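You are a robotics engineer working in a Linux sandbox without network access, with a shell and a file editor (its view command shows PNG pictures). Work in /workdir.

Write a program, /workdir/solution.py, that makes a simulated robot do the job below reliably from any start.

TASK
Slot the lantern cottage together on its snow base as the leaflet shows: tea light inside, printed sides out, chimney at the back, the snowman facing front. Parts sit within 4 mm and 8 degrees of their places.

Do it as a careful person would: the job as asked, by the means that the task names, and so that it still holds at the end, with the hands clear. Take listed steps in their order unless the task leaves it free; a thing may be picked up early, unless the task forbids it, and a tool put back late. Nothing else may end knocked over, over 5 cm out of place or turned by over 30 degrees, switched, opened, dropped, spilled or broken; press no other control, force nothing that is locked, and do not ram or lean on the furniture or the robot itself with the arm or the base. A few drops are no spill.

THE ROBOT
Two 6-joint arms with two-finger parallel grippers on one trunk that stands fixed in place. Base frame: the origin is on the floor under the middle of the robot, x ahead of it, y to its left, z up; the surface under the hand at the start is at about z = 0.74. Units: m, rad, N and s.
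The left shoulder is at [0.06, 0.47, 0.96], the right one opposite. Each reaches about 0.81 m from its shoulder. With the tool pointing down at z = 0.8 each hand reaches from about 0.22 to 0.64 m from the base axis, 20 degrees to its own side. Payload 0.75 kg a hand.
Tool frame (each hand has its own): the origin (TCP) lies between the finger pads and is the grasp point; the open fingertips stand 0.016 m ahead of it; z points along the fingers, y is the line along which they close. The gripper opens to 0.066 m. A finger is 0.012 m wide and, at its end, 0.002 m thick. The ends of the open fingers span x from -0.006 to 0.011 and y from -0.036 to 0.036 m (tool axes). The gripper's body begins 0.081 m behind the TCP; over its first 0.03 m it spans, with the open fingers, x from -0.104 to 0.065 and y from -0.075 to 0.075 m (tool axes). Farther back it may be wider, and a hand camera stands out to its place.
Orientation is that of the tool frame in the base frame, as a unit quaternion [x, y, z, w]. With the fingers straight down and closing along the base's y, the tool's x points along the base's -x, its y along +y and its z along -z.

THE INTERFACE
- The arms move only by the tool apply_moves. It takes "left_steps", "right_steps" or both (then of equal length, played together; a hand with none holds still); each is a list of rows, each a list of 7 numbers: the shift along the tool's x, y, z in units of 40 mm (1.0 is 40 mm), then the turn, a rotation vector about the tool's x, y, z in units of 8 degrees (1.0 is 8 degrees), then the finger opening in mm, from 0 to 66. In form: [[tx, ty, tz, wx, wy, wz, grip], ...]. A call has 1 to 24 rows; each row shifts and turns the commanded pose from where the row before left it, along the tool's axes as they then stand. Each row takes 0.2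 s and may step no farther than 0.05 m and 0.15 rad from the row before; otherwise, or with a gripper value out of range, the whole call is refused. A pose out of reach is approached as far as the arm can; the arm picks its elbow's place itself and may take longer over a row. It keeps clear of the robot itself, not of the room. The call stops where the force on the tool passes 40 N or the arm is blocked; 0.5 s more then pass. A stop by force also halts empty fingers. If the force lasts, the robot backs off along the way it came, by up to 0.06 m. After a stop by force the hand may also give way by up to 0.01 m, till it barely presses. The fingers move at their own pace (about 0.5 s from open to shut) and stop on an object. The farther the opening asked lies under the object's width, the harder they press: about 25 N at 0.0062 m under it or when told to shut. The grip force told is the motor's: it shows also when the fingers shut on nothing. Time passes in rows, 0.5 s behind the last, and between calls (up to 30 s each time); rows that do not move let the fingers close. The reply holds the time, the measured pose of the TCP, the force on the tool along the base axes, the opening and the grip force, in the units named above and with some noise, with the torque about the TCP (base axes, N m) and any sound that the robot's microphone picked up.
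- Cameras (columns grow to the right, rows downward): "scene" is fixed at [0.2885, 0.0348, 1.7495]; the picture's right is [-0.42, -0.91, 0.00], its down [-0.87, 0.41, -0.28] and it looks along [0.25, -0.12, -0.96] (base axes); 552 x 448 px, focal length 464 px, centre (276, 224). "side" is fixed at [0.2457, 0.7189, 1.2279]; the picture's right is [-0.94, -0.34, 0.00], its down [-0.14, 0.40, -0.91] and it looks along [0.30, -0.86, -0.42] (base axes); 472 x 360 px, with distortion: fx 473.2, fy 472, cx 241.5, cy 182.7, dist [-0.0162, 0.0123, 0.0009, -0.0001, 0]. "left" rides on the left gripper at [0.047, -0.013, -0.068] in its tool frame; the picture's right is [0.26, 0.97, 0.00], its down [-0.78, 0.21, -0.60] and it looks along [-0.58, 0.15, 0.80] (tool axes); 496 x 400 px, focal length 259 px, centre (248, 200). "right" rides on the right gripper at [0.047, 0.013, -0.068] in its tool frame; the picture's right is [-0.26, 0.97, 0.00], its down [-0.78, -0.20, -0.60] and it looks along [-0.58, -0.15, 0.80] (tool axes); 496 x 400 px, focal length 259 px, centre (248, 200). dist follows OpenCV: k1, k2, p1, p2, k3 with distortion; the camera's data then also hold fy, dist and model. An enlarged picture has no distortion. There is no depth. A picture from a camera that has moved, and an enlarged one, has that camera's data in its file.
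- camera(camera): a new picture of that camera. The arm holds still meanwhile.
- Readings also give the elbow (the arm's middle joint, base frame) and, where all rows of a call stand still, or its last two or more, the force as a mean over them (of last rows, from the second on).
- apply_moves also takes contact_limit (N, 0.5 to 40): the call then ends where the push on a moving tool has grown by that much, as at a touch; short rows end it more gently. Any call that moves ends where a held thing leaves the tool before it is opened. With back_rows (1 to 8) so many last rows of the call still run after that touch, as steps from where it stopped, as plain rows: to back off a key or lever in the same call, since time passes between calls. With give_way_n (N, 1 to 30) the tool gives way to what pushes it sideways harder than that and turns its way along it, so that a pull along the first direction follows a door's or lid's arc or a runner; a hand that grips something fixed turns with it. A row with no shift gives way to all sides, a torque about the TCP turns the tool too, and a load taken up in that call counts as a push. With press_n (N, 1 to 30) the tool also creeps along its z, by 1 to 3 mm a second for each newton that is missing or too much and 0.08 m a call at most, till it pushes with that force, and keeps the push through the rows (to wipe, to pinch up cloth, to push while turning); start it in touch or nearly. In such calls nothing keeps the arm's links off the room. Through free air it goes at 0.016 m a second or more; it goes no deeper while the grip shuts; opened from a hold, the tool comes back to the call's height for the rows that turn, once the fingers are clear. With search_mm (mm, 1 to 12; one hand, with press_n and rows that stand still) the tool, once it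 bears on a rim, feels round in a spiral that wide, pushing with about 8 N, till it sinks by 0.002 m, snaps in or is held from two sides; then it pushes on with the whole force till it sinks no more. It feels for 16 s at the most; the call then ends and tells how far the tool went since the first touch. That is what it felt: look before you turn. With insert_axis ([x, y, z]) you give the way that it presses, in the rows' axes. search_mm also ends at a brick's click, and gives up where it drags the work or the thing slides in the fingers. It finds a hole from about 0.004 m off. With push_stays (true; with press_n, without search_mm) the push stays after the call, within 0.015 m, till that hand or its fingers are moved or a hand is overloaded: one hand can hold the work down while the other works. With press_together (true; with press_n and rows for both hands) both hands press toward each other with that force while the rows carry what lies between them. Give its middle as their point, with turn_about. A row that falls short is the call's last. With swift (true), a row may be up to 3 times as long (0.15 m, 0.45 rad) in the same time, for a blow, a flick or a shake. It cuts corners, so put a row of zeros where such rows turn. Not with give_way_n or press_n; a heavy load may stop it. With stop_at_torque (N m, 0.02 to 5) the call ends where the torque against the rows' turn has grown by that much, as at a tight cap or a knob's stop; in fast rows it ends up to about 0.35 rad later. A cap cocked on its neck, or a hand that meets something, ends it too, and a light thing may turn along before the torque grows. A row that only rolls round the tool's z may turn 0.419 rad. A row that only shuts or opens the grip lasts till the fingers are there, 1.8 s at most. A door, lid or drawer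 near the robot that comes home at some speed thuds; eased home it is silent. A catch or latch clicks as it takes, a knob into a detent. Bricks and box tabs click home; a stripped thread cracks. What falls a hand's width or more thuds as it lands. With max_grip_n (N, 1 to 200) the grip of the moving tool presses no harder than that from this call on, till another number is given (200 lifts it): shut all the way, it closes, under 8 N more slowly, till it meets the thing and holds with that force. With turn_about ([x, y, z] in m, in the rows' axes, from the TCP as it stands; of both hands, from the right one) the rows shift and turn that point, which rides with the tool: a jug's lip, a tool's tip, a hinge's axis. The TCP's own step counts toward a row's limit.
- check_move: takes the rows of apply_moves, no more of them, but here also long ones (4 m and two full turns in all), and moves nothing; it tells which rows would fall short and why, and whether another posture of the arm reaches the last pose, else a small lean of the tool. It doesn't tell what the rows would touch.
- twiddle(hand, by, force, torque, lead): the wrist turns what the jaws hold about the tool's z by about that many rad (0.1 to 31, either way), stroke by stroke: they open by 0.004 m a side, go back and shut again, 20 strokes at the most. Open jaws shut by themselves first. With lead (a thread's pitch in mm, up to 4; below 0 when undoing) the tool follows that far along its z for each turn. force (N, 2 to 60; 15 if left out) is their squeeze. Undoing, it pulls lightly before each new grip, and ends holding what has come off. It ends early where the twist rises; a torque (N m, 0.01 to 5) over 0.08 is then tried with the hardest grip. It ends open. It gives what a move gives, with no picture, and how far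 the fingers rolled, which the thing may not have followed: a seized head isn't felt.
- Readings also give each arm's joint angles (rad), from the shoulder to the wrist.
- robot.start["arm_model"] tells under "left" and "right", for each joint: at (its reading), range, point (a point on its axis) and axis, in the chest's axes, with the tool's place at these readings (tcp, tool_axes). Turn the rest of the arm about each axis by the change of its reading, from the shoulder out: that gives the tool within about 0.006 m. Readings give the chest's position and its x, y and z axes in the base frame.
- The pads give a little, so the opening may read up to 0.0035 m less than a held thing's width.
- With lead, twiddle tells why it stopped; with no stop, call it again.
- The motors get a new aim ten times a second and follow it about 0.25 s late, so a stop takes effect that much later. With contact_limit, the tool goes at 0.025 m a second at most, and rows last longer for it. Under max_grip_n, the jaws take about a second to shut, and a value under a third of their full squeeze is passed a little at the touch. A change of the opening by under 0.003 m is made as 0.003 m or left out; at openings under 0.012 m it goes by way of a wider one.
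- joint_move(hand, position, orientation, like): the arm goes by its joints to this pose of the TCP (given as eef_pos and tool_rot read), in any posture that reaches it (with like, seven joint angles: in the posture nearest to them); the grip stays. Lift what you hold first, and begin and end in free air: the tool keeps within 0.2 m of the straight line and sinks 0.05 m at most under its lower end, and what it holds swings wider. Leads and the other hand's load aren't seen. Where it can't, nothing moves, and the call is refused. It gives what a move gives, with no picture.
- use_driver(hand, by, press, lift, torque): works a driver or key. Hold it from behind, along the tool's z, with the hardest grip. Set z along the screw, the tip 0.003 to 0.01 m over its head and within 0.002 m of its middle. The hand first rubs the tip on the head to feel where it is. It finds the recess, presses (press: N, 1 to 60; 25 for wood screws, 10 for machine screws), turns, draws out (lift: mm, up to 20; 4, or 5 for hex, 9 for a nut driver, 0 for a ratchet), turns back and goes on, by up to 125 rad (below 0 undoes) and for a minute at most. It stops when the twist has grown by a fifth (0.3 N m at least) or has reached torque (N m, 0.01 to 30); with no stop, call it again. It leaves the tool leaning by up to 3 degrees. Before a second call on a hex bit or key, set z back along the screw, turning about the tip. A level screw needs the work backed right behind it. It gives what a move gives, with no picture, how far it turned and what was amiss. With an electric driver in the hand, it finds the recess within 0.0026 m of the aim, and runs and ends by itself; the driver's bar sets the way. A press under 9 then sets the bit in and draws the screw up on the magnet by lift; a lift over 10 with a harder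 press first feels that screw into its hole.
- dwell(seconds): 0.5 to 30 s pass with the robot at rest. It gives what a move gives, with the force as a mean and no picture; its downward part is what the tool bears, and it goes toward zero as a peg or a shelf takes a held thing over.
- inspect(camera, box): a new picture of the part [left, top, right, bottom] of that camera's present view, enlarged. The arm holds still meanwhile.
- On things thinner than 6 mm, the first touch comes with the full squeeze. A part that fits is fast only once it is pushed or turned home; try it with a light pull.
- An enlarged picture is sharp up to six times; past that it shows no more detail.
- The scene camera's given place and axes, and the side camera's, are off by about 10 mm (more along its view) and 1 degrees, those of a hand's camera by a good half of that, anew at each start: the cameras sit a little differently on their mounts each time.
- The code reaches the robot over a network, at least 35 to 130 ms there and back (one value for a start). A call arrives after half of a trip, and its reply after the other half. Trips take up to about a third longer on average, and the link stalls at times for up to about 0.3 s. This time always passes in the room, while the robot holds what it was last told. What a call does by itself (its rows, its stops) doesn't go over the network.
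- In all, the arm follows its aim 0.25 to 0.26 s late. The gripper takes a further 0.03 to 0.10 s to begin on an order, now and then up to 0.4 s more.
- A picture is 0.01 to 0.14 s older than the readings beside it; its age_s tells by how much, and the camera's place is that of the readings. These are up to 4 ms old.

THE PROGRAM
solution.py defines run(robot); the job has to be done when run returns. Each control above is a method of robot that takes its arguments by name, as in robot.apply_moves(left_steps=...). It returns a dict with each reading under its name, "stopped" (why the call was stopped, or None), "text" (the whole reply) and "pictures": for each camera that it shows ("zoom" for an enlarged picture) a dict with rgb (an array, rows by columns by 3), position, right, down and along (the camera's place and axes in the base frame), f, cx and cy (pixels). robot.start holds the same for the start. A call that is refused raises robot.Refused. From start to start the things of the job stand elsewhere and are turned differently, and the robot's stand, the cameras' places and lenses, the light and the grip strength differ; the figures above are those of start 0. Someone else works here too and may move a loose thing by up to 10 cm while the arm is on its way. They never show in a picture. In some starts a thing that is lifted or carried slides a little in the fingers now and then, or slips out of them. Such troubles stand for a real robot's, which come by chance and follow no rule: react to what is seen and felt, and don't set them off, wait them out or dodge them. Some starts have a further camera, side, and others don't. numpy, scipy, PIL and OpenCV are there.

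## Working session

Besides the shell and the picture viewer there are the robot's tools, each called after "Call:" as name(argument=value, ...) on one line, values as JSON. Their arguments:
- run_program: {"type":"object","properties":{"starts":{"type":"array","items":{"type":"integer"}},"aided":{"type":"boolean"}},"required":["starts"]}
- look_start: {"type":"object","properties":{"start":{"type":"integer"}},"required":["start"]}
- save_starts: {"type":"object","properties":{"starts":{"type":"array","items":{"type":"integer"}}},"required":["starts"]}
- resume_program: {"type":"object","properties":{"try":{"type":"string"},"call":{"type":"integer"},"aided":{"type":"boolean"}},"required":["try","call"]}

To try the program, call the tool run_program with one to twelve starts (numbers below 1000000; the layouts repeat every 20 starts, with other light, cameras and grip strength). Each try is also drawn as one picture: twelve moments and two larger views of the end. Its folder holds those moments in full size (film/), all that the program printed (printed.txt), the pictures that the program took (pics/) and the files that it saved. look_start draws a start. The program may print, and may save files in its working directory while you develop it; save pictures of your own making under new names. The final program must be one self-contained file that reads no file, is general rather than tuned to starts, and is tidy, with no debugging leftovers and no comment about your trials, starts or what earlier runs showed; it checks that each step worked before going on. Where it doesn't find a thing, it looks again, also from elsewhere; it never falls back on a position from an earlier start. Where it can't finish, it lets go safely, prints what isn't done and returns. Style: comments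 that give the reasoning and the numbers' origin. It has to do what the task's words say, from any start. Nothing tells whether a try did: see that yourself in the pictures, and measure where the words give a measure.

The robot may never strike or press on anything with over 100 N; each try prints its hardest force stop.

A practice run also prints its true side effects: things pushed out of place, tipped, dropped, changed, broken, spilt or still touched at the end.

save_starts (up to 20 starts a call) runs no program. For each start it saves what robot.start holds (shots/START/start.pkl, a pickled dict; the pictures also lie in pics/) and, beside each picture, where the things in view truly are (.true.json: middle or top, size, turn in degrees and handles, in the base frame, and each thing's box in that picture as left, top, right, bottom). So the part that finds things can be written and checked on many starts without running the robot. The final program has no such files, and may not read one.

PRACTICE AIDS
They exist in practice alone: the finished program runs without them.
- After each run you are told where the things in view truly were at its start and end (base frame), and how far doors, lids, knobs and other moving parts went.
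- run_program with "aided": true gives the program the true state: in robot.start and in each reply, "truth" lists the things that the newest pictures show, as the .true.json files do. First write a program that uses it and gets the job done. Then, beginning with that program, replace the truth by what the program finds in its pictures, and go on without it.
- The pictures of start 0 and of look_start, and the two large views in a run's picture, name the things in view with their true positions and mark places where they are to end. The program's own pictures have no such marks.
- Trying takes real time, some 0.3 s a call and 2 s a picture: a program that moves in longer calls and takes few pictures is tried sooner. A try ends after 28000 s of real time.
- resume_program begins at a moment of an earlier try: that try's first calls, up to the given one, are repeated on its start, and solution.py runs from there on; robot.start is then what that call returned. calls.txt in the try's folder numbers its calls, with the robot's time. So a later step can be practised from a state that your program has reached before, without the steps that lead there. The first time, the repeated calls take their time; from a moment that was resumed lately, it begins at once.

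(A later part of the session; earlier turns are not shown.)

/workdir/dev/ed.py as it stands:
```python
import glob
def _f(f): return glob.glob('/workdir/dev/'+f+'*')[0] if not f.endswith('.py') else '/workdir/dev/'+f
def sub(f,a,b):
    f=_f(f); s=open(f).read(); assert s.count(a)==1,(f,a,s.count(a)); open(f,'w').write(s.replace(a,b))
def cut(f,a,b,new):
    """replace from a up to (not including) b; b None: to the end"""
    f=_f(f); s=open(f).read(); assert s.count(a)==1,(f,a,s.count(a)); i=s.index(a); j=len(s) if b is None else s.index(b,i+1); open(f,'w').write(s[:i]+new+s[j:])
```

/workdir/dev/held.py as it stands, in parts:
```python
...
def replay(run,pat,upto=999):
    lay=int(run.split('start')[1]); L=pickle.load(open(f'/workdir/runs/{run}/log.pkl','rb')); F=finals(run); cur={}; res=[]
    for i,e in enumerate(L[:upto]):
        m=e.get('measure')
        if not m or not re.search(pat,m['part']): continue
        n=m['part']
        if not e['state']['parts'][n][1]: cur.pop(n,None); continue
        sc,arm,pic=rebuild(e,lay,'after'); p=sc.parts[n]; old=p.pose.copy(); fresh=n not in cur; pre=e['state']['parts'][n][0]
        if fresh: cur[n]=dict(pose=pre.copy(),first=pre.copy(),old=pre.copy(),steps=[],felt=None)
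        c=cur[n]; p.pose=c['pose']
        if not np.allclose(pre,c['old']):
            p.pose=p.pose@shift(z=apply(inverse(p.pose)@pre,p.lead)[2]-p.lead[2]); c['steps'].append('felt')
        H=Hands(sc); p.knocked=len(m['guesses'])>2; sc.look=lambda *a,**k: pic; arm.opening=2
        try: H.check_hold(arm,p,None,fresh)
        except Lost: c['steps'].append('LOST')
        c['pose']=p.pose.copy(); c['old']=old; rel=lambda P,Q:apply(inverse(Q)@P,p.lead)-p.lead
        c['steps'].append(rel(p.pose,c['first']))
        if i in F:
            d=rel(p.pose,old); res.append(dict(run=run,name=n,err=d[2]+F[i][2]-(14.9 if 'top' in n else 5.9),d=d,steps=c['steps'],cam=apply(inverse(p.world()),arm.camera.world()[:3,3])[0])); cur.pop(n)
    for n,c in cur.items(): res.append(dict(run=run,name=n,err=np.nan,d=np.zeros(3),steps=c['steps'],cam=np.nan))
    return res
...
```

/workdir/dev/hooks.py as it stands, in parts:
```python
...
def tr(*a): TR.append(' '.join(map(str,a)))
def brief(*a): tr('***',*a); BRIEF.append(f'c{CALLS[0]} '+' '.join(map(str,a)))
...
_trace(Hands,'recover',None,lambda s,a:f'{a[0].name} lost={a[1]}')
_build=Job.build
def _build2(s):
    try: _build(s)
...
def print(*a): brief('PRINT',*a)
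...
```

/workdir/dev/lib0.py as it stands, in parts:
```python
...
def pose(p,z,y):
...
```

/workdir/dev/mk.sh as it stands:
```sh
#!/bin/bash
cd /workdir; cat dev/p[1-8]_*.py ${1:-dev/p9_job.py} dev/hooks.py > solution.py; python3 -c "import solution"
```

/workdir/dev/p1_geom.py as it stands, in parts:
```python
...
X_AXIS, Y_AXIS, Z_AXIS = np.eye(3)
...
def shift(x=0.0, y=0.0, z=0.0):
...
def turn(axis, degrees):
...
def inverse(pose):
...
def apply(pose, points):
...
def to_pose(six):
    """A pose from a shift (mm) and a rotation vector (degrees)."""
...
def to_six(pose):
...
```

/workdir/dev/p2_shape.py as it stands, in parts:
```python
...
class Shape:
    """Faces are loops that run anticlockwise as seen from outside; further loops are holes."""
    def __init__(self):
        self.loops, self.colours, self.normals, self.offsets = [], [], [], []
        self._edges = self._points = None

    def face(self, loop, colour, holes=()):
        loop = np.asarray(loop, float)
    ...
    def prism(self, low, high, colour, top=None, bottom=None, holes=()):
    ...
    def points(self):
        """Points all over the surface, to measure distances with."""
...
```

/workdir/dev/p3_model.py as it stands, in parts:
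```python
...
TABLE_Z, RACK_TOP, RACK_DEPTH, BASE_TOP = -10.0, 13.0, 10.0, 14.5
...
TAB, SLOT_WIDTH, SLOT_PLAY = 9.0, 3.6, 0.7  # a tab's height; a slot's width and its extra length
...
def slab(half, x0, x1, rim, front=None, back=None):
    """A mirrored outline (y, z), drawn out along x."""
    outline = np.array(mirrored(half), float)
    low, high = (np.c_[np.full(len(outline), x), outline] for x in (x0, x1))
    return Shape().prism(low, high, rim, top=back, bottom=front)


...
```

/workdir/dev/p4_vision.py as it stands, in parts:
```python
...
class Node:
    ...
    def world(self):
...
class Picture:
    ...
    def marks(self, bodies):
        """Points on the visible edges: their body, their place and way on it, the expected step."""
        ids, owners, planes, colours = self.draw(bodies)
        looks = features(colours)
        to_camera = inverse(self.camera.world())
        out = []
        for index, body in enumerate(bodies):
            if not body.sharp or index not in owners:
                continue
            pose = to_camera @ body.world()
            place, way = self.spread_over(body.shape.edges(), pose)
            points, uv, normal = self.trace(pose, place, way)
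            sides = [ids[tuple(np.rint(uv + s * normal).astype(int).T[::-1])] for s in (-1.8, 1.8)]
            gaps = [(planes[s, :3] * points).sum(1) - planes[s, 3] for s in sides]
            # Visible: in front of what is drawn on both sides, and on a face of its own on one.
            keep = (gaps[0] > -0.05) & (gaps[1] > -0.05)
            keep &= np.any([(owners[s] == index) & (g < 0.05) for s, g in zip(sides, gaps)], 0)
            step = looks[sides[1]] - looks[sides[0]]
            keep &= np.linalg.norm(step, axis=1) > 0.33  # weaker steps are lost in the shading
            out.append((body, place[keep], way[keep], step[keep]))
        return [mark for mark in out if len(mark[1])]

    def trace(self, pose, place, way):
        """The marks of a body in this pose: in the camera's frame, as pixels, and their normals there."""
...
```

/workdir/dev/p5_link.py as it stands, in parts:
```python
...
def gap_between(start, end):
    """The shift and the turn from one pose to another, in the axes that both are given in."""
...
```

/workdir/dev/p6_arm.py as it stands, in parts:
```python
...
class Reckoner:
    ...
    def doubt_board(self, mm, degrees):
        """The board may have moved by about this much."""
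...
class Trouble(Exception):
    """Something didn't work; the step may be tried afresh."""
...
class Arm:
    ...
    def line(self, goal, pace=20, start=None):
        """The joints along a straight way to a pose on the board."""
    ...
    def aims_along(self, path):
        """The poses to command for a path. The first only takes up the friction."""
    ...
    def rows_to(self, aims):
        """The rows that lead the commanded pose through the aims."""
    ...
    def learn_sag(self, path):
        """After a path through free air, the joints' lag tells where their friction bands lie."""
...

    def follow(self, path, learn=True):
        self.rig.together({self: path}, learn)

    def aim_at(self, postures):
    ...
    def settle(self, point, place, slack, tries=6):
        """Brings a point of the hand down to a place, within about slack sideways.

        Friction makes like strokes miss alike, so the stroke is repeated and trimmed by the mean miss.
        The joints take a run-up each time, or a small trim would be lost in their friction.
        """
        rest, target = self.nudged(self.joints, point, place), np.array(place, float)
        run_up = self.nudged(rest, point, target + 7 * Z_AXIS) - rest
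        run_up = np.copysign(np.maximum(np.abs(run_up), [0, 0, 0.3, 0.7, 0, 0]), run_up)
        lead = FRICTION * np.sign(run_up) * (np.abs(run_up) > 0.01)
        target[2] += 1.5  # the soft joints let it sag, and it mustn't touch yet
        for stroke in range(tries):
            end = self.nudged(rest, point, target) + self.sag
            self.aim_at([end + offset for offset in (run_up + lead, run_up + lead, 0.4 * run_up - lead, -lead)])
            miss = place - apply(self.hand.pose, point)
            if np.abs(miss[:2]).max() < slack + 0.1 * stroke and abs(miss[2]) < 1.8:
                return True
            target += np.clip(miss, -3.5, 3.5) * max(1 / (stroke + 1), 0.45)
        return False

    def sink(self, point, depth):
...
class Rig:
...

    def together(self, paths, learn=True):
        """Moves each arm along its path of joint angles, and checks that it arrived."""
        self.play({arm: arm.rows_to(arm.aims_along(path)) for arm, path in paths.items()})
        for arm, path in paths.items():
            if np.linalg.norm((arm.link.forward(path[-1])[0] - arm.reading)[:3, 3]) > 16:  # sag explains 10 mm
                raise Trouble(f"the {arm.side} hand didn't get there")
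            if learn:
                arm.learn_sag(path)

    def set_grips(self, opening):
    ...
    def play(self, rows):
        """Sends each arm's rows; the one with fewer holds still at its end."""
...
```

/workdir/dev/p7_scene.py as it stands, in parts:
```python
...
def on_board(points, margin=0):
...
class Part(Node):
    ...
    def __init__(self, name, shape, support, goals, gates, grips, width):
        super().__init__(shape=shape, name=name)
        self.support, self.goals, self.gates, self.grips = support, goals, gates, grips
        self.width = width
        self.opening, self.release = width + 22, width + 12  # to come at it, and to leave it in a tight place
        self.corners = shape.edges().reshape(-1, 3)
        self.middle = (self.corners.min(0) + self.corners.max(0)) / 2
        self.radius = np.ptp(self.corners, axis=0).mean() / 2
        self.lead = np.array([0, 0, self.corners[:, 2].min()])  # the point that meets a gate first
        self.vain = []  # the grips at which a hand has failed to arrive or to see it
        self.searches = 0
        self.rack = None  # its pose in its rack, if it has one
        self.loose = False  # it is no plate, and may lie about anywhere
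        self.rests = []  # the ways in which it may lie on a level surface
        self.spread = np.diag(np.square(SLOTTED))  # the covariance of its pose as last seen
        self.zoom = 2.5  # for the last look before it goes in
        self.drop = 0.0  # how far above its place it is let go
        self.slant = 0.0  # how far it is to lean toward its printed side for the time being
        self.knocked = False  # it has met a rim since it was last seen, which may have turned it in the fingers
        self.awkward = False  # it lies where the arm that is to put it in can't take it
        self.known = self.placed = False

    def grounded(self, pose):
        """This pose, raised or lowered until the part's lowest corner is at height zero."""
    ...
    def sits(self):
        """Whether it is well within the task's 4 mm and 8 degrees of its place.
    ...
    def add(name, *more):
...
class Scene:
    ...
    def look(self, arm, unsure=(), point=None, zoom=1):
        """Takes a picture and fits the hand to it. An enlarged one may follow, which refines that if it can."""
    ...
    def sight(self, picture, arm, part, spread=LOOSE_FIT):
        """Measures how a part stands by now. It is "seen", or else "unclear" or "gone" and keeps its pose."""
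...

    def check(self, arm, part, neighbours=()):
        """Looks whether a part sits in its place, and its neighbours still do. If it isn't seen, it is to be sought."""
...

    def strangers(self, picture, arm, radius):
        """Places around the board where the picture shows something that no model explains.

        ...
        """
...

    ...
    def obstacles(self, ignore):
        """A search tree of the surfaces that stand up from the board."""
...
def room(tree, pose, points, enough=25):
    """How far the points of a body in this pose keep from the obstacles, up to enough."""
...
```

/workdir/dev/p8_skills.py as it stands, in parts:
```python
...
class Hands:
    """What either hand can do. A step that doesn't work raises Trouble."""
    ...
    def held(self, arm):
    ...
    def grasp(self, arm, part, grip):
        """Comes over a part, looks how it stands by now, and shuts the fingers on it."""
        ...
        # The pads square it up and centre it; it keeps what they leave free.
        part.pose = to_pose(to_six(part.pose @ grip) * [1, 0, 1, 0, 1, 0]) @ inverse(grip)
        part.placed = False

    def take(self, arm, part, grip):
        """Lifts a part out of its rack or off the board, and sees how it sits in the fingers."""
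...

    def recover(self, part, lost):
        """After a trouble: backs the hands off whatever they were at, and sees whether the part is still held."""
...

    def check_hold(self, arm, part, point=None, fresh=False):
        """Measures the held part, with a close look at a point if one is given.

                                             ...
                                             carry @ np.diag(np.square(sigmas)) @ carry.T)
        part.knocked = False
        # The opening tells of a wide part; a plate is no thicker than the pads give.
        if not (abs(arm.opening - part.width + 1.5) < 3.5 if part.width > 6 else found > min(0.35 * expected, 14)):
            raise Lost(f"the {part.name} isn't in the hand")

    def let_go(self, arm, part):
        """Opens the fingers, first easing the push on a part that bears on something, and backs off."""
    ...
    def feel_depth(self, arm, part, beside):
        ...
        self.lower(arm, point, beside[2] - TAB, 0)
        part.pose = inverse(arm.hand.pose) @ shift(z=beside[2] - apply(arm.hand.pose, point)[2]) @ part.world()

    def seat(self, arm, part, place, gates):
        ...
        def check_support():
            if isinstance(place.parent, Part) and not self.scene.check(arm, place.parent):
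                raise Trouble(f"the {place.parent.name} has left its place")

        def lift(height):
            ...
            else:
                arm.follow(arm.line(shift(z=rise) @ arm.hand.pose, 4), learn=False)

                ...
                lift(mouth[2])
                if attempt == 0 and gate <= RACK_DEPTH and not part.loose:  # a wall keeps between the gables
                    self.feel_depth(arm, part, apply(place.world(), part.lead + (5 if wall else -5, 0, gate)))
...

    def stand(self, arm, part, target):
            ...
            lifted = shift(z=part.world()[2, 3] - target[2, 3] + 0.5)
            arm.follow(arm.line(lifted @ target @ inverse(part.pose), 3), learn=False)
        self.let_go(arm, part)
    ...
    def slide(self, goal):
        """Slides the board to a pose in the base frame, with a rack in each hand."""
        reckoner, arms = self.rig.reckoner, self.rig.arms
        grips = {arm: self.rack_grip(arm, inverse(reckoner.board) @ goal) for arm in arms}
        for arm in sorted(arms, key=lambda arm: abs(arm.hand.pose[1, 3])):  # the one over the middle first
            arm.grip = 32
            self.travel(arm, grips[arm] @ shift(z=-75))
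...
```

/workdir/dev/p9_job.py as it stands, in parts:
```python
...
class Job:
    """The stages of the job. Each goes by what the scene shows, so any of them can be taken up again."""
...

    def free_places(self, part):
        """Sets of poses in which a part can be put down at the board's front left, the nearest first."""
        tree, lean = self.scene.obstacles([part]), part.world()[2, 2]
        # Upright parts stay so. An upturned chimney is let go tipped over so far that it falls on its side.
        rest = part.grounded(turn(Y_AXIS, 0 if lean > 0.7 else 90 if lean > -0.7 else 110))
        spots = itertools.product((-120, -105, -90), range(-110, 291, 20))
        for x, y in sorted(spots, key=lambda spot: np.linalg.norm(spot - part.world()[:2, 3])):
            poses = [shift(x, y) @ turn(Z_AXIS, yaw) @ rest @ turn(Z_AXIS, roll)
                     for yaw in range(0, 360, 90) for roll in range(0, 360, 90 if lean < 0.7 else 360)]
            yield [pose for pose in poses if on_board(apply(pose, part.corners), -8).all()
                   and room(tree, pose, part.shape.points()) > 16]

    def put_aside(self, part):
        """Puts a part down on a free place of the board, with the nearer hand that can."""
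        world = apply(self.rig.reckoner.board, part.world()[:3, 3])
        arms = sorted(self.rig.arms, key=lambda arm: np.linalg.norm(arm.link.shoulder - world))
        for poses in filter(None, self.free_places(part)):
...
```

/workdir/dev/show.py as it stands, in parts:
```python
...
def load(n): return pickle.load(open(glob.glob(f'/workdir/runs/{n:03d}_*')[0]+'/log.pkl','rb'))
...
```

```bash
cd /workdir; cat > dev/lifts.py <<'EOF'
exec(open('/workdir/dev/dv.py').read())
np.set_printoptions(precision=1,suppress=True,linewidth=220)
R=[]
for run in sorted(x.split('/')[-2] for g in sys.argv[1].split(',') for x in glob.glob('/workdir/runs/'+g+'*/log.pkl')):
    L=pickle.load(open(f'/workdir/runs/{run}/log.pkl','rb'))
    for i in range(1,len(L)):
        a,b=L[i-1]['after'],L[i]['state']
        for n,(pose,par,*_) in b['parts'].items():
            if par and not a['parts'][n][1]:
                side=par.split()[0]; w=b['arms'][side]['hand']@pose; g=gap_between(a['parts'][n][0],w)
                R.append((run,i,n,g-[0,0,30,0,0,0],L[i].get('ok'),to_six(inverse(b['arms'][side]['hand'])@L[i]['after']['arms'][side]['hand'])))
for n in dict.fromkeys(r[2] for r in R):
    e=np.array([r[3] for r in R if r[2]==n]); print(f'{n:15s}',len(e),e.mean(0),e.std(0),e[:,:3].min(0),e[:,:3].max(0))
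for r in R:
    if np.abs(r[3][:3]).max()>5.5 or not r[4]: print(*r)
EOF
python3 dev/lifts.py 032,033,034,035,036,037; ls runs/036_start1004
```

```text
roof            32 [-0.9  0.6 -0.2  0.  -0.1 -0.1] [1.2 1.  1.6 0.2 0.2 0.4] [-3.3 -1.2 -5.9] [2.3 3.7 1.9]
tea light       26 [-0.6  0.5  0.3 -0.1 -0.1 -0.1] [1.1 0.7 0.9 0.2 0.3 0.6] [-3.1 -0.6 -1. ] [2.3 1.7 2.1]
door gable      26 [-2.   0.9 -3.   0.1  0.2 -0.1] [1.6 0.7 1.4 0.1 0.3 0.4] [-4.8 -1.5 -5. ] [ 2.5  2.5 -0.7]
back gable      24 [-1.9  0.8 -2.3  0.1  0.2  0. ] [1.5 0.6 1.1 0.1 0.4 0.4] [-4.5 -0.6 -4.7] [ 1.1  1.9 -0.2]
right wall      24 [-1.4  0.7 -1.2  0.  -0.2 -0.3] [1.2 0.7 1.1 0.1 0.2 0.4] [-3.6 -0.6 -3.5] [1.  2.3 0.7]
left wall       24 [-1.3  0.8 -0.5  0.1 -0.1  0. ] [1.6 0.6 0.9 0.1 0.3 0.3] [-3.9 -0.6 -3.1] [1.8 1.8 1.7]
chimney         28 [-0.9  1.4 -3.6  0.2  0.2  0. ] [0.6 1.3 1.2 0.3 0.2 0.4] [-2.2 -1.7 -6. ] [ 0.4  4.4 -1.1]
tall fir foot   21 [-1.5 -0.5 -2.8 -0.1  0.3  0.2] [1.  0.4 1.  0.1 0.3 0.3] [-4.3 -1.2 -4.7] [ 0.1  0.1 -1. ]
short fir foot  21 [-0.5 -0.  -0.4  0.  -0.4  0. ] [1.5 0.7 1.  0.2 0.3 0.5] [-3.3 -1.  -2.6] [2.9 1.3 1.6]
tall fir top    21 [-1.2 -0.5 -2.  -0.1  0.2  0. ] [1.1 0.6 0.8 0.1 0.3 0.3] [-3.6 -1.7 -3.3] [ 0.7  0.3 -0.1]
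short fir top   21 [-1.5 -0.5 -0.6 -0.1 -0.1  0.2] [1.  0.5 0.8 0.2 0.2 0.3] [-3.9 -2.  -2.1] [-0.1  0.5  1.2]
snowman         21 [-0.4 -0.   0.6 -0.1 -0.1  0.2] [1.  0.4 0.7 0.1 0.3 0.6] [-2.3 -0.8 -0.5] [1.4 0.7 2. ]
fence           21 [-0.9 -0.8  0.2 -0.1  0.1  0.1] [1.  0.6 0.6 0.2 0.2 0.3] [-2.8 -2.3 -1.8] [0.6 0.4 0.9]
032_start8 59 chimney [-1.3  2.1 -5.7  0.3  0.  -0.4] True [-0.3 -0.  -0.3  0.1  0.   0. ]
035_start79 61 chimney [-0.4  1.9 -6.   1.3  0.4 -0. ] True [-0.   0.1  0.  -0.1  0.  -0. ]
035_start79 67 roof [-1.8  1.2 -5.9  0.3  0.3 -0.2] True [ 0.1  0.   0.1  0.  -0.  -0. ]
calls.txt
film
film.png
pics
printed.txt
solution.py
```

```bash
cd /workdir; cat > /tmp/st.py <<'EOF'
import re,glob,numpy as np
np.set_printoptions(precision=1,suppress=True,linewidth=220)
V=lambda s:[np.array(x.split(),float) for x in re.findall(r'\[([-\d. e+]+)\]',s)]
T=[]
for f in sorted(glob.glob('/workdir/runs/03[2-7]*/trace.txt')):
    for l in open(f):
        if l.startswith('  settle'):
            m=np.array(V(l)); z=m[:,2]; trim=np.cumsum([np.clip(v,-3.5,3.5)*max(1/(k+1),.45) for k,v in enumerate(z[:-1])]) if len(z)>1 else [0]
            T.append((min(trim),max(trim),f.split('/')[-2],'True' in l,z))
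a=np.array([t[0] for t in T]); print(len(T),np.percentile(a,[0,1,2,5,10,50]),np.percentile([t[1] for t in T],[50,90,99,100]), np.mean([t[3] for t in T]))
for t in T:
    if t[0]<-3: print(round(t[0],1),*t[2:])
EOF
python3 /tmp/st.py; cat runs/036_start1004/printed.txt; grep -n "" runs/036_start1004/calls.txt | tail -60 | cut -c1-150
```

```text
511 [-10.   -4.7  -3.6  -3.2  -2.2   0. ] [0.  1.4 3.1 3.8] 0.974559686888454
-3.5 032_start14 True [-4.2  1.1 -1.5]
-3.1 032_start14 True [-3.1  1.7]
-3.2 032_start15 True [-3.1 -0.3  0.9 -0.4]
-3.5 032_start15 True [-3.7  1.1]
-6.0 032_start15 True [-5.  -2.  -3.3  1.7  1.3]
-3.5 032_start15 True [-4.3 -0.6]
-3.5 032_start19 True [-5.  -0.4]
-4.7 032_start19 True [-4.5 -2.4  1. ]
-3.4 032_start5 True [-3.4  1.3 -0.6  0.2]
-3.5 032_start5 True [-4.1 -0.5]
-3.5 032_start51 True [-4.6  1.1  0.2  0.8]
-3.2 032_start51 True [-3.2  1. ]
-3.2 032_start57 True [-3.2  0.9]
-3.5 032_start57 True [-4.4 -0. ]
-4.2 032_start6 True [-2.4 -0.  -1.3 -2.7  1.8]
-3.6 035_start61 True [-3.8 -0.3 -0.3]
-3.3 035_start70 True [-3.3  0.5 -0.9]
-3.2 035_start73 True [-2.  -0.2 -0.7 -0.5 -1.3  0. ]
-4.1 035_start76 True [-2.2 -0.9  1.8 -1.5 -4.  -1.3]
-3.5 035_start76 True [-3.5  1.4  1.3  1.4]
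-3.5 035_start77 True [-3.8  1.1  1.2]
-3.2 035_start78 True [-2.5 -1.5  1.5]
-3.6 035_start78 True [-4.1 -0.1  1.7]
-3.2 035_start78 True [-3.2 -0.3]
-4.9 035_start79 True [-3.2 -3.4 -1. ]
-3.5 035_start79 True [-5.6 -1.6]
-3.7 037_start1009 True [-3.8 -0.4  1.6]
-4.4 037_start1009 False [-2.8 -2.5 -0.6 -0.2  1.6  1.7]
-10.0 037_start1009 False [-4.6 -4.7 -4.7 -4.6 -4.4 -4.3]
-10.0 037_start1009 False [-8.9 -6.1 -5.6 -5.  -4.6 -3.9]
-10.0 037_start1009 False [-20.4 -20.2 -20.3 -20.2 -20.2 -20.2]
snowman: the board isn't seen where it should be
the board isn't seen where it should be
snowman: the board isn't seen where it should be
the board isn't seen where it should be
snowman: the board isn't seen where it should be
the board isn't seen where it should be
snowman: the board isn't seen where it should be
the board isn't seen where it should be
snowman: the board isn't seen where it should be
the board isn't seen where it should be
snowman: the move was stopped: stopped in row 1 (right hand): the held thing left the tool; the commanded pose is now the measured one
snowman: the board isn't seen where it should be
Giving up: the board isn't seen where it should be
snowman: the board isn't seen where it should be
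the board isn't seen where it should be
snowman: the board isn't seen where it should be
While winding up: the board isn't seen where it should be
Not in place: snowman, fence.
398:398 682.4 s camera
399:399 684.9 s camera
400:400 687.5 s camera
401:401 690.4 s apply_moves
402:402 690.4 s camera
403:403 693.6 s apply_moves
404:404 698.0 s apply_moves
405:405 698.0 s camera
406:406 702.9 s apply_moves
407:407 703.0 s camera
408:408 707.7 s apply_moves
409:409 707.8 s camera
410:410 711.4 s apply_moves
411:411 712.7 s apply_moves
412:412 714.1 s apply_moves
413:413 715.2 s apply_moves
414:414 717.2 s apply_moves
415:415 717.2 s camera
416:416 717.8 s camera
417:417 718.9 s camera
418:418 721.0 s apply_moves
419:419 723.0 s apply_moves
420:420 723.0 s camera
421:421 724.8 s camera
422:422 726.2 s camera
423:423 730.0 s apply_moves
424:424 730.1 s camera
425:425 731.4 s camera
426:426 733.1 s camera
427:427 735.9 s apply_moves
428:428 737.9 s apply_moves
429:429 737.9 s camera
430:430 740.7 s camera
431:431 742.9 s camera
432:432 745.0 s camera
433:433 747.0 s camera
434:434 748.9 s camera
435:435 752.1 s apply_moves
436:436 754.0 s apply_moves
437:437 754.1 s camera
438:438 755.8 s camera
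439:439 757.3 s camera
440:440 764.8 s apply_moves
441:441 768.2 s apply_moves
442:442 768.2 s camera
443:443 774.1 s apply_moves
444:444 774.1 s camera
445:445 777.3 s apply_moves
446:446 779.2 s apply_moves
447:447 780.6 s apply_moves
448:448 782.6 s apply_moves
449:449 784.6 s apply_moves
450:450 786.6 s apply_moves
451:451 787.6 s apply_moves
452:452 789.2 s apply_moves
453:453 791.8 s apply_moves
454:454 791.8 s camera
455:455 792.8 s camera
456:456 797.3 s apply_moves
457:457 801.7 s apply_moves
```

```bash
cd /workdir; cat > /tmp/e1.py <<'EOF'
exec(open('/workdir/dev/ed.py').read())
# edge-on plates
sub('p2',"""        self._edges = self._points = None

    def face""","""        self.thin = False  # a plate, whose faces lie at x = -1.5 and 1.5
        self._edges = self._points = None

    def face""")
sub('p3',"""    return Shape().prism(low, high, rim, top=back, bottom=front)
""","""    shape = Shape().prism(low, high, rim, top=back, bottom=front)
    shape.thin = True
    return shape
""")
sub('p4',"""            keep &= np.linalg.norm(step, axis=1) > 0.33  # weaker steps are lost in the shading
""","""            keep &= np.linalg.norm(step, axis=1) > 0.33  # weaker steps are lost in the shading
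            aside = inverse(pose)[0, 3]
            if body.shape.thin and 0.7 < abs(aside) < 6:  # the near face is a sliver, whose edges get mixed up
                keep &= place[:, 0] * np.sign(aside) < 1.4
""")
# depth clamp
sub('p7',"""        self.knocked = False  # it has met""","""        self.gripped = None  # its pose in the hand as it was taken, or as last felt
        self.knocked = False  # it has met""")
sub('p8',"""        part.pose = to_pose(to_six(part.pose @ grip) * [1, 0, 1, 0, 1, 0]) @ inverse(grip)
""","""        part.pose = part.gripped = to_pose(to_six(part.pose @ grip) * [1, 0, 1, 0, 1, 0]) @ inverse(grip)
""")
sub('p8',"""        part.knocked = False
""","""        part.knocked = False
        if not part.loose:  # it can slide down, but a rise is the fit's error beyond the 1.5 mm of the grip's own
            rise = apply(inverse(part.gripped) @ part.pose, part.lead)[2] - part.lead[2]
            part.pose = part.pose @ shift(z=min(1.5 - rise, 0))
""")
sub('p8',"""        part.pose = inverse(arm.hand.pose) @ shift(z=beside[2] - apply(arm.hand.pose, point)[2]) @ part.world()
""","""        felt = shift(z=beside[2] - apply(arm.hand.pose, point)[2]) @ part.world()
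        part.pose = part.gripped = inverse(arm.hand.pose) @ felt
""")
sub('p8',"if attempt == 0 and gate <= RACK_DEPTH","if attempt % 3 == 0 and gate <= RACK_DEPTH")
sub('p6',"""            target += np.clip(miss, -3.5, 3.5) * max(1 / (stroke + 1), 0.45)
""","""            target += np.clip(miss, -3.5, 3.5) * max(1 / (stroke + 1), 0.45)
            target[2] = max(target[2], place[2] - 3.5)  # if it stays higher still, it bears on something
""")
# moves in contact
sub('p6',"""    def follow(self, path, learn=True):
        self.rig.together({self: path}, learn)
""","""    def follow(self, path):
        self.rig.together({self: path})

    def strive(self, path):
        \"\"\"Follows a path on which something may hold the hand back.\"\"\"
        self.rig.play({self: self.rows_to(self.aims_along(path))})
""")
sub('p6',"""    def together(self, paths, learn=True):
        \"\"\"Moves each arm along its path of joint angles, and checks that it arrived.\"\"\"""","""    def together(self, paths):
        \"\"\"Moves each arm along its path of joint angles through free air, and checks that it arrived.\"\"\"""")
sub('p6',"""            if learn:
                arm.learn_sag(path)
""","""            arm.learn_sag(path)
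""")
sub('p8',"arm.follow(arm.line(shift(z=rise) @ arm.hand.pose, 4), learn=False)","arm.strive(arm.line(shift(z=rise) @ arm.hand.pose, 4))")
sub('p8',"arm.follow(arm.line(lifted @ target @ inverse(part.pose), 3), learn=False)","arm.strive(arm.line(lifted @ target @ inverse(part.pose), 3))")
cut('p8',"    def take(self","    def recover(",'''    def draw_out(self, arm, part):
        """Lifts a part that has just been gripped. False if it sticks, and then the hand is down again.

        A plate that is drawn askew can wedge in its slot and take the board along. That load drags
        the hand off its way by 11 mm or more, against 6.5 mm at most in free air.
        """
        start, aside = arm.hand.pose, np.zeros(2)
        for _ in range(3):
            goal = shift(*aside, 30) @ start
            path = arm.line(goal, 8)
            arm.strive(path)
            miss = gap_between(goal, arm.hand.pose)[:3]
            if part.loose or np.linalg.norm(miss) < 8.5:
                arm.learn_sag(path)
                return True
            arm.strive(arm.line(start, 4))
            aside -= 0.25 * miss[:2]  # the next pull leans against the drag
        if arm.hand.pose[2, 3] < start[2, 3] + TAB / 2:
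            return False
        arm.strive(arm.line(shift(z=30) @ start, 8))  # it has come down on the rim, so it is out after all
        return True

    def take(self, arm, part, grip):
        """Lifts a part out of its rack or off the board, and sees how it sits in the fingers."""
        if part.parent is None:
            self.grasp(arm, part, grip)
            stood = part.world()
            if not self.draw_out(arm, part):
                self.let_go(arm, part)
                self.rig.reckoner.doubt_board(3, 0.5)
                part.pose = stood
                part.vain.append(grip)
                raise Trouble(f"the {part.name} sticks in its slot")
        self.check_hold(arm, part, fresh=True)

''')
sub('p7',"# the grips at which a hand has failed to arrive or to see it","# the grips with which a hand has failed to take it")
# a hidden support
cut('p7',"    def check(self","    def strangers(",'''    def check(self, arm, part, neighbours=(), covered=False):
        """Looks whether a part sits in its place, and its neighbours still do.

        If it isn't seen, it is to be sought, unless the hand's load may have covered it.
        """
        picture = self.look(arm, [part])
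        for other in neighbours:
            self.sight(picture, arm, other)
            other.placed = other.sits()
        part.known = self.sight(picture, arm, part) in ("seen", "unclear")[:1 + covered]
        part.placed = part.known and part.sits()
        return part.placed

''')
sub('p8',"not self.scene.check(arm, place.parent):","not self.scene.check(arm, place.parent, covered=True):")
cut('p9',"    def free_places(","    def put_aside(",'''    def free_places(self, part):
        """Sets of poses in which a part can be put down at the board's front left, the nearest first."""
        tree, lean = self.scene.obstacles([part]), part.world()[2, 2]
        # Upright parts stay so, unless they are held from the side, where the gripper would meet the board.
        # An upturned chimney is let go tipped over so far that it falls on its side.
        sideways = part.parent is not None and part.parent.pose[2, 2] > -0.75
        tip = 90 if sideways or abs(lean) <= 0.7 else 0 if lean > 0 else 110
        rest = part.grounded(turn(Y_AXIS, tip))
        spots = itertools.product((-120, -105, -90), range(-110, 291, 20))
        for x, y in sorted(spots, key=lambda spot: np.linalg.norm(spot - part.world()[:2, 3])):
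            poses = [shift(x, y) @ turn(Z_AXIS, yaw) @ rest @ turn(Z_AXIS, roll)
                     for yaw in range(0, 360, 90) for roll in range(0, 360, 90 if tip else 360)]
            yield [pose for pose in poses if on_board(apply(pose, part.corners), -8).all()
                   and room(tree, pose, part.shape.points()) > 16]

''')
sub('p8',"""        reckoner, arms = self.rig.reckoner, self.rig.arms
""","""        reckoner, arms = self.rig.reckoner, self.rig.arms
        if any(self.held(arm) for arm in arms):
            raise Trouble("a hand isn't free to slide the board")
""")
EOF
python3 /tmp/e1.py; grep -n "learn=" dev/p*.py dev/hooks.py; sed -i 's/^if __name__==.__main__.:/if __name__=="__main__":/' dev/held.py
python3 - <<'EOF'
import re
s=open('/workdir/dev/held.py').read()
s=s.replace("H=Hands(sc);","p.gripped=c['first'] if c['felt'] is None else c['felt']; H=Hands(sc);").replace("c['steps'].append('felt')","c['steps'].append('felt'); c['felt']=p.pose.copy()")
open('/workdir/dev/held.py','w').write(s)
s=open('/workdir/dev/lifts.py').read()
s+="\nprint(np.sort([np.linalg.norm(r[3][:3]) for r in R if r[2] not in('roof','chimney','tea light')])[-12:])\n"
open('/workdir/dev/lifts.py','w').write(s)
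EOF
export OMP_NUM_THREADS=1; python3 dev/lifts.py 032,033,034,035,036,037 | tail -1; time python3 dev/held.py 035,037,032_start51 n1
```

```text
[5.2 5.3 5.3 5.3 5.3 5.4 5.6 5.7 6.1 6.4 6.8 7. ]
door gable      err 0.8+-0.3 [0.1 1.4] lat [0.2 0.1]
back gable      err 0.6+-0.6 [-0.3 2.3] lat [0. 0.]
right wall      err 0.5+-0.5 [-0.2 1.8] lat [0.8 1.1]
left wall       err 0.3+-0.7 [-1.4 1.5] lat [0. 0.]
tall fir foot   err 0.4+-1.0 [-0.9 3.4] lat [0.1 0.2]
short fir foot  err 0.8+-0.5 [-0.5 1.6] lat [0.1 0. ]
tall fir top    err -0.0+-0.9 [-1.7 2.5] lat [0. 0.]
short fir top   err -0.1+-0.5 [-0.7 1.3] lat [0. 0.]
snowman         err 0.4+-0.9 [-0.9 1.7] lat [0.2 0.2]
fence           err 0.2+-0.3 [-0.3 0.9] lat [0.1 0.1]
032_start51 right wall cam -9.9 err 0.5 [-0.8  1.1 -0.2] | [-0.   0.2  0. ] [ 0.   0.2 -0.1] [0.  0.4 0.2]
032_start51 tall fir foot cam -4.6 err 3.4 [-0.1 -0.2  0.6] | [ 0.   0.3 -0.1] [-0.1  0.3 -1. ] [-0.1  0.3 -1.7]
035_start61 back gable cam 8.9 err 2.3 [-0. -0.  0.] | [0.2 0.2 0.4] [ 0.2 -3.3 -1.7] [ 0.1 -4.3 -2.5]
035_start61 tall fir top cam 10.2 err 2.5 [0. 0. 0.] | [ 0.2 -0.2  0.4] [-0.  -0.3 -0.2] [-0.2 -0.3 -0. ] [-0.2 -0.3  0. ]
037_start1009 door gable cam nan err nan [0. 0. 0.] | [0.1 0.1 0.4] [ 0.  -0.   0.5] [0.  0.1 0.8] felt [-0.  -0.3  1.6] [ 0.2 -0.7  1.4] [ 0.5 -0.8  1.2] [ 0.7 -1.   0.9] [ 0.8 -1.2  0.4] [ 0.4 -0.7  0.4] [0.6 1.5 2.1] [0.6 3.6 1.2]
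real	3m55.512s
user	3m14.715s
sys	0m12.569s
```

```bash
cd /workdir; python3 - <<'EOF'
exec(open('/workdir/dev/ed.py').read())
sub('p8',"against 6.5 mm at most","against 7 mm at most")
sub('p8',"np.linalg.norm(miss) < 8.5","np.linalg.norm(miss) < 9")
sub('hooks.py',"_build=Job.build\n","""_draw=Hands.draw_out; PROVOKED=set()
def _draw2(s,arm,part):
    line=arm.line; start=arm.hand.pose.copy(); n=[0]; strive=arm.strive
    provoke=PROVOKE and int(s.rig.robot.start['left_eef_pos'][0]*1e4)%3==0 and part.name in('snowman','fence','short fir top') and part.name not in PROVOKED
    def line2(goal,*a,**k):
        n[0]+=1
        if provoke and n[0]==1: PROVOKED.add(part.name); p=apply(goal,[0,0,16]); goal=shift(*p)@shift(-9)@turn(Y_AXIS,-6)@shift(*-p)@goal
        return line(goal,*a,**k)
    def strive2(path):
        strive(path); tr(f'  draw c{CALLS[0]}',gap_between(start,arm.hand.pose),arm.force)
    arm.line=line2; arm.strive=strive2
    try: r=_draw(s,arm,part)
    finally: del arm.line,arm.strive
    if n[0]>1: brief('DRAW',part.name,n[0],r,provoke)
    return r
Hands.draw_out=_draw2
PROVOKE=True
_build=Job.build
""")
EOF
bash dev/mk.sh; export OMP_NUM_THREADS=1; time python3 dev/mock.py 2; grep -A3 "draw" runs/mock2_/trace.txt | tail -30
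```

```text
c307 DRAW short fir top 3 True True; c336 DRAW snowman 3 True True; c357 DRAW fence 3 True True; c395 PRINT The cottage is built.
{'apply_moves': 16, 'camera': 7, 'inspect': 1} placed 13 real 236 cpu 227 sim 542 calls 395 pics 124
layout 2 sim 542 close {'chimney lean 3': 11, '[398.6  93.5 7': 10, 'fence [-55.2  ': 10} maxerr [2.3 1.2 0.  1.  1.2 0.4] ['398.6  93.5 751.', ' 403.6 -166.5  7', '453.6 -91.5 751.']
  draw c257 [-0. -0. 30.  0. -0. -0.] [0 0 0]
  #77 c258 r z1.0 ok 0.98/300 dh [ 0.3 -0.1  0.1 -0.  -0.1 -0. ] | short fir foot 0.78/18 [ 0.1 -0.   0.   0.6  0.  -0. ]
seat c258 t367 short fir foot [ 14.5 -88.2  14.6]
  travel c259 r to [ 14.3 -91.9  78. ] err [ 0.  0.  0.  0.  0. -0.] t369
--
  draw c276 [-0.  0. 30.  0. -0.  0.] [0 0 0]
  #83 c277 r z1.0 ok 0.93/243 dh [ 0.  -0.3  0.1 -0.  -0.   0. ] | tall fir top 0.85/35 [ 0.5  0.1 -0.4  0.1 -0.2  0.1]
seat c277 t388 tall fir top [24.6 87.7 14.8]
  travel c279 r to [ 25.4  88.4 166.2] err [ 0. -0.  0.  0.  0. -0.] t395
--
  draw c305 [-10.6  -0.   29.9   0.   -6.   -0. ] [0 0 0]
  draw c306 [ 0. -0. -0. -0. -0. -0.] [0 0 0]
  draw c307 [ 2.7 -0.  30.  -0.  -0.  -0. ] [0 0 0]
*** DRAW short fir top 3 True True
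  #92 c308 r z1.0 ok 0.99/287 dh [-0.  -0.1  0.   0.   0.  -0. ] | short fir top 0.98/42 [ 0.3  0.3  0.   0.  -0.2  0. ]
seat c308 t429 short fir top [ 14.9 -88.2  14.6]
--
  draw c334 [-10.6   0.   29.9   0.   -6.    0. ] [0 0 0]
  draw c335 [-0.  0. -0.  0. -0. -0.] [0 0 0]
  draw c336 [ 2.6 -0.  30.  -0.  -0.  -0. ] [0 0 0]
*** DRAW snowman 3 True True
  #101 c337 r z1.0 ok 1.00/238 dh [-0.1 -0.1 -0.2 -0.  -0.  -0. ] | snowman 0.96/27 [-0.2 -0.4 -0.3 -0.3  0.1  0.1]
seat c337 t465 snowman [-52.2 -55.6  14.6]
--
  draw c355 [-10.6  -0.   29.9   0.   -6.   -0. ] [0 0 0]
  draw c356 [ 0. -0. -0. -0. -0. -0.] [0 0 0]
  draw c357 [ 2.7 -0.  30.  -0.  -0.  -0. ] [0 0 0]
*** DRAW fence 3 True True
  #107 c358 r z1.0 ok 0.97/191 dh [-0.1  0.3 -0.   0.  -0.  -0.1] | fence 0.92/34 [ 0.2 -0.3  0.   0.1 -0.1  0. ]
seat c358 t491 fence [-55.2  59.6  14.6]
real	3m58.052s
user	3m46.446s
sys	0m2.696s
```

```bash
cd /workdir; python3 - <<'EOF'
exec(open('/workdir/dev/ed.py').read())
sub('p8',"""            arm.strive(arm.line(start, 4))
""","""            arm.strive(arm.line(start, 4))
            part.knocked = True
""")
EOF
bash dev/mk.sh
```

```text
(no output)
```

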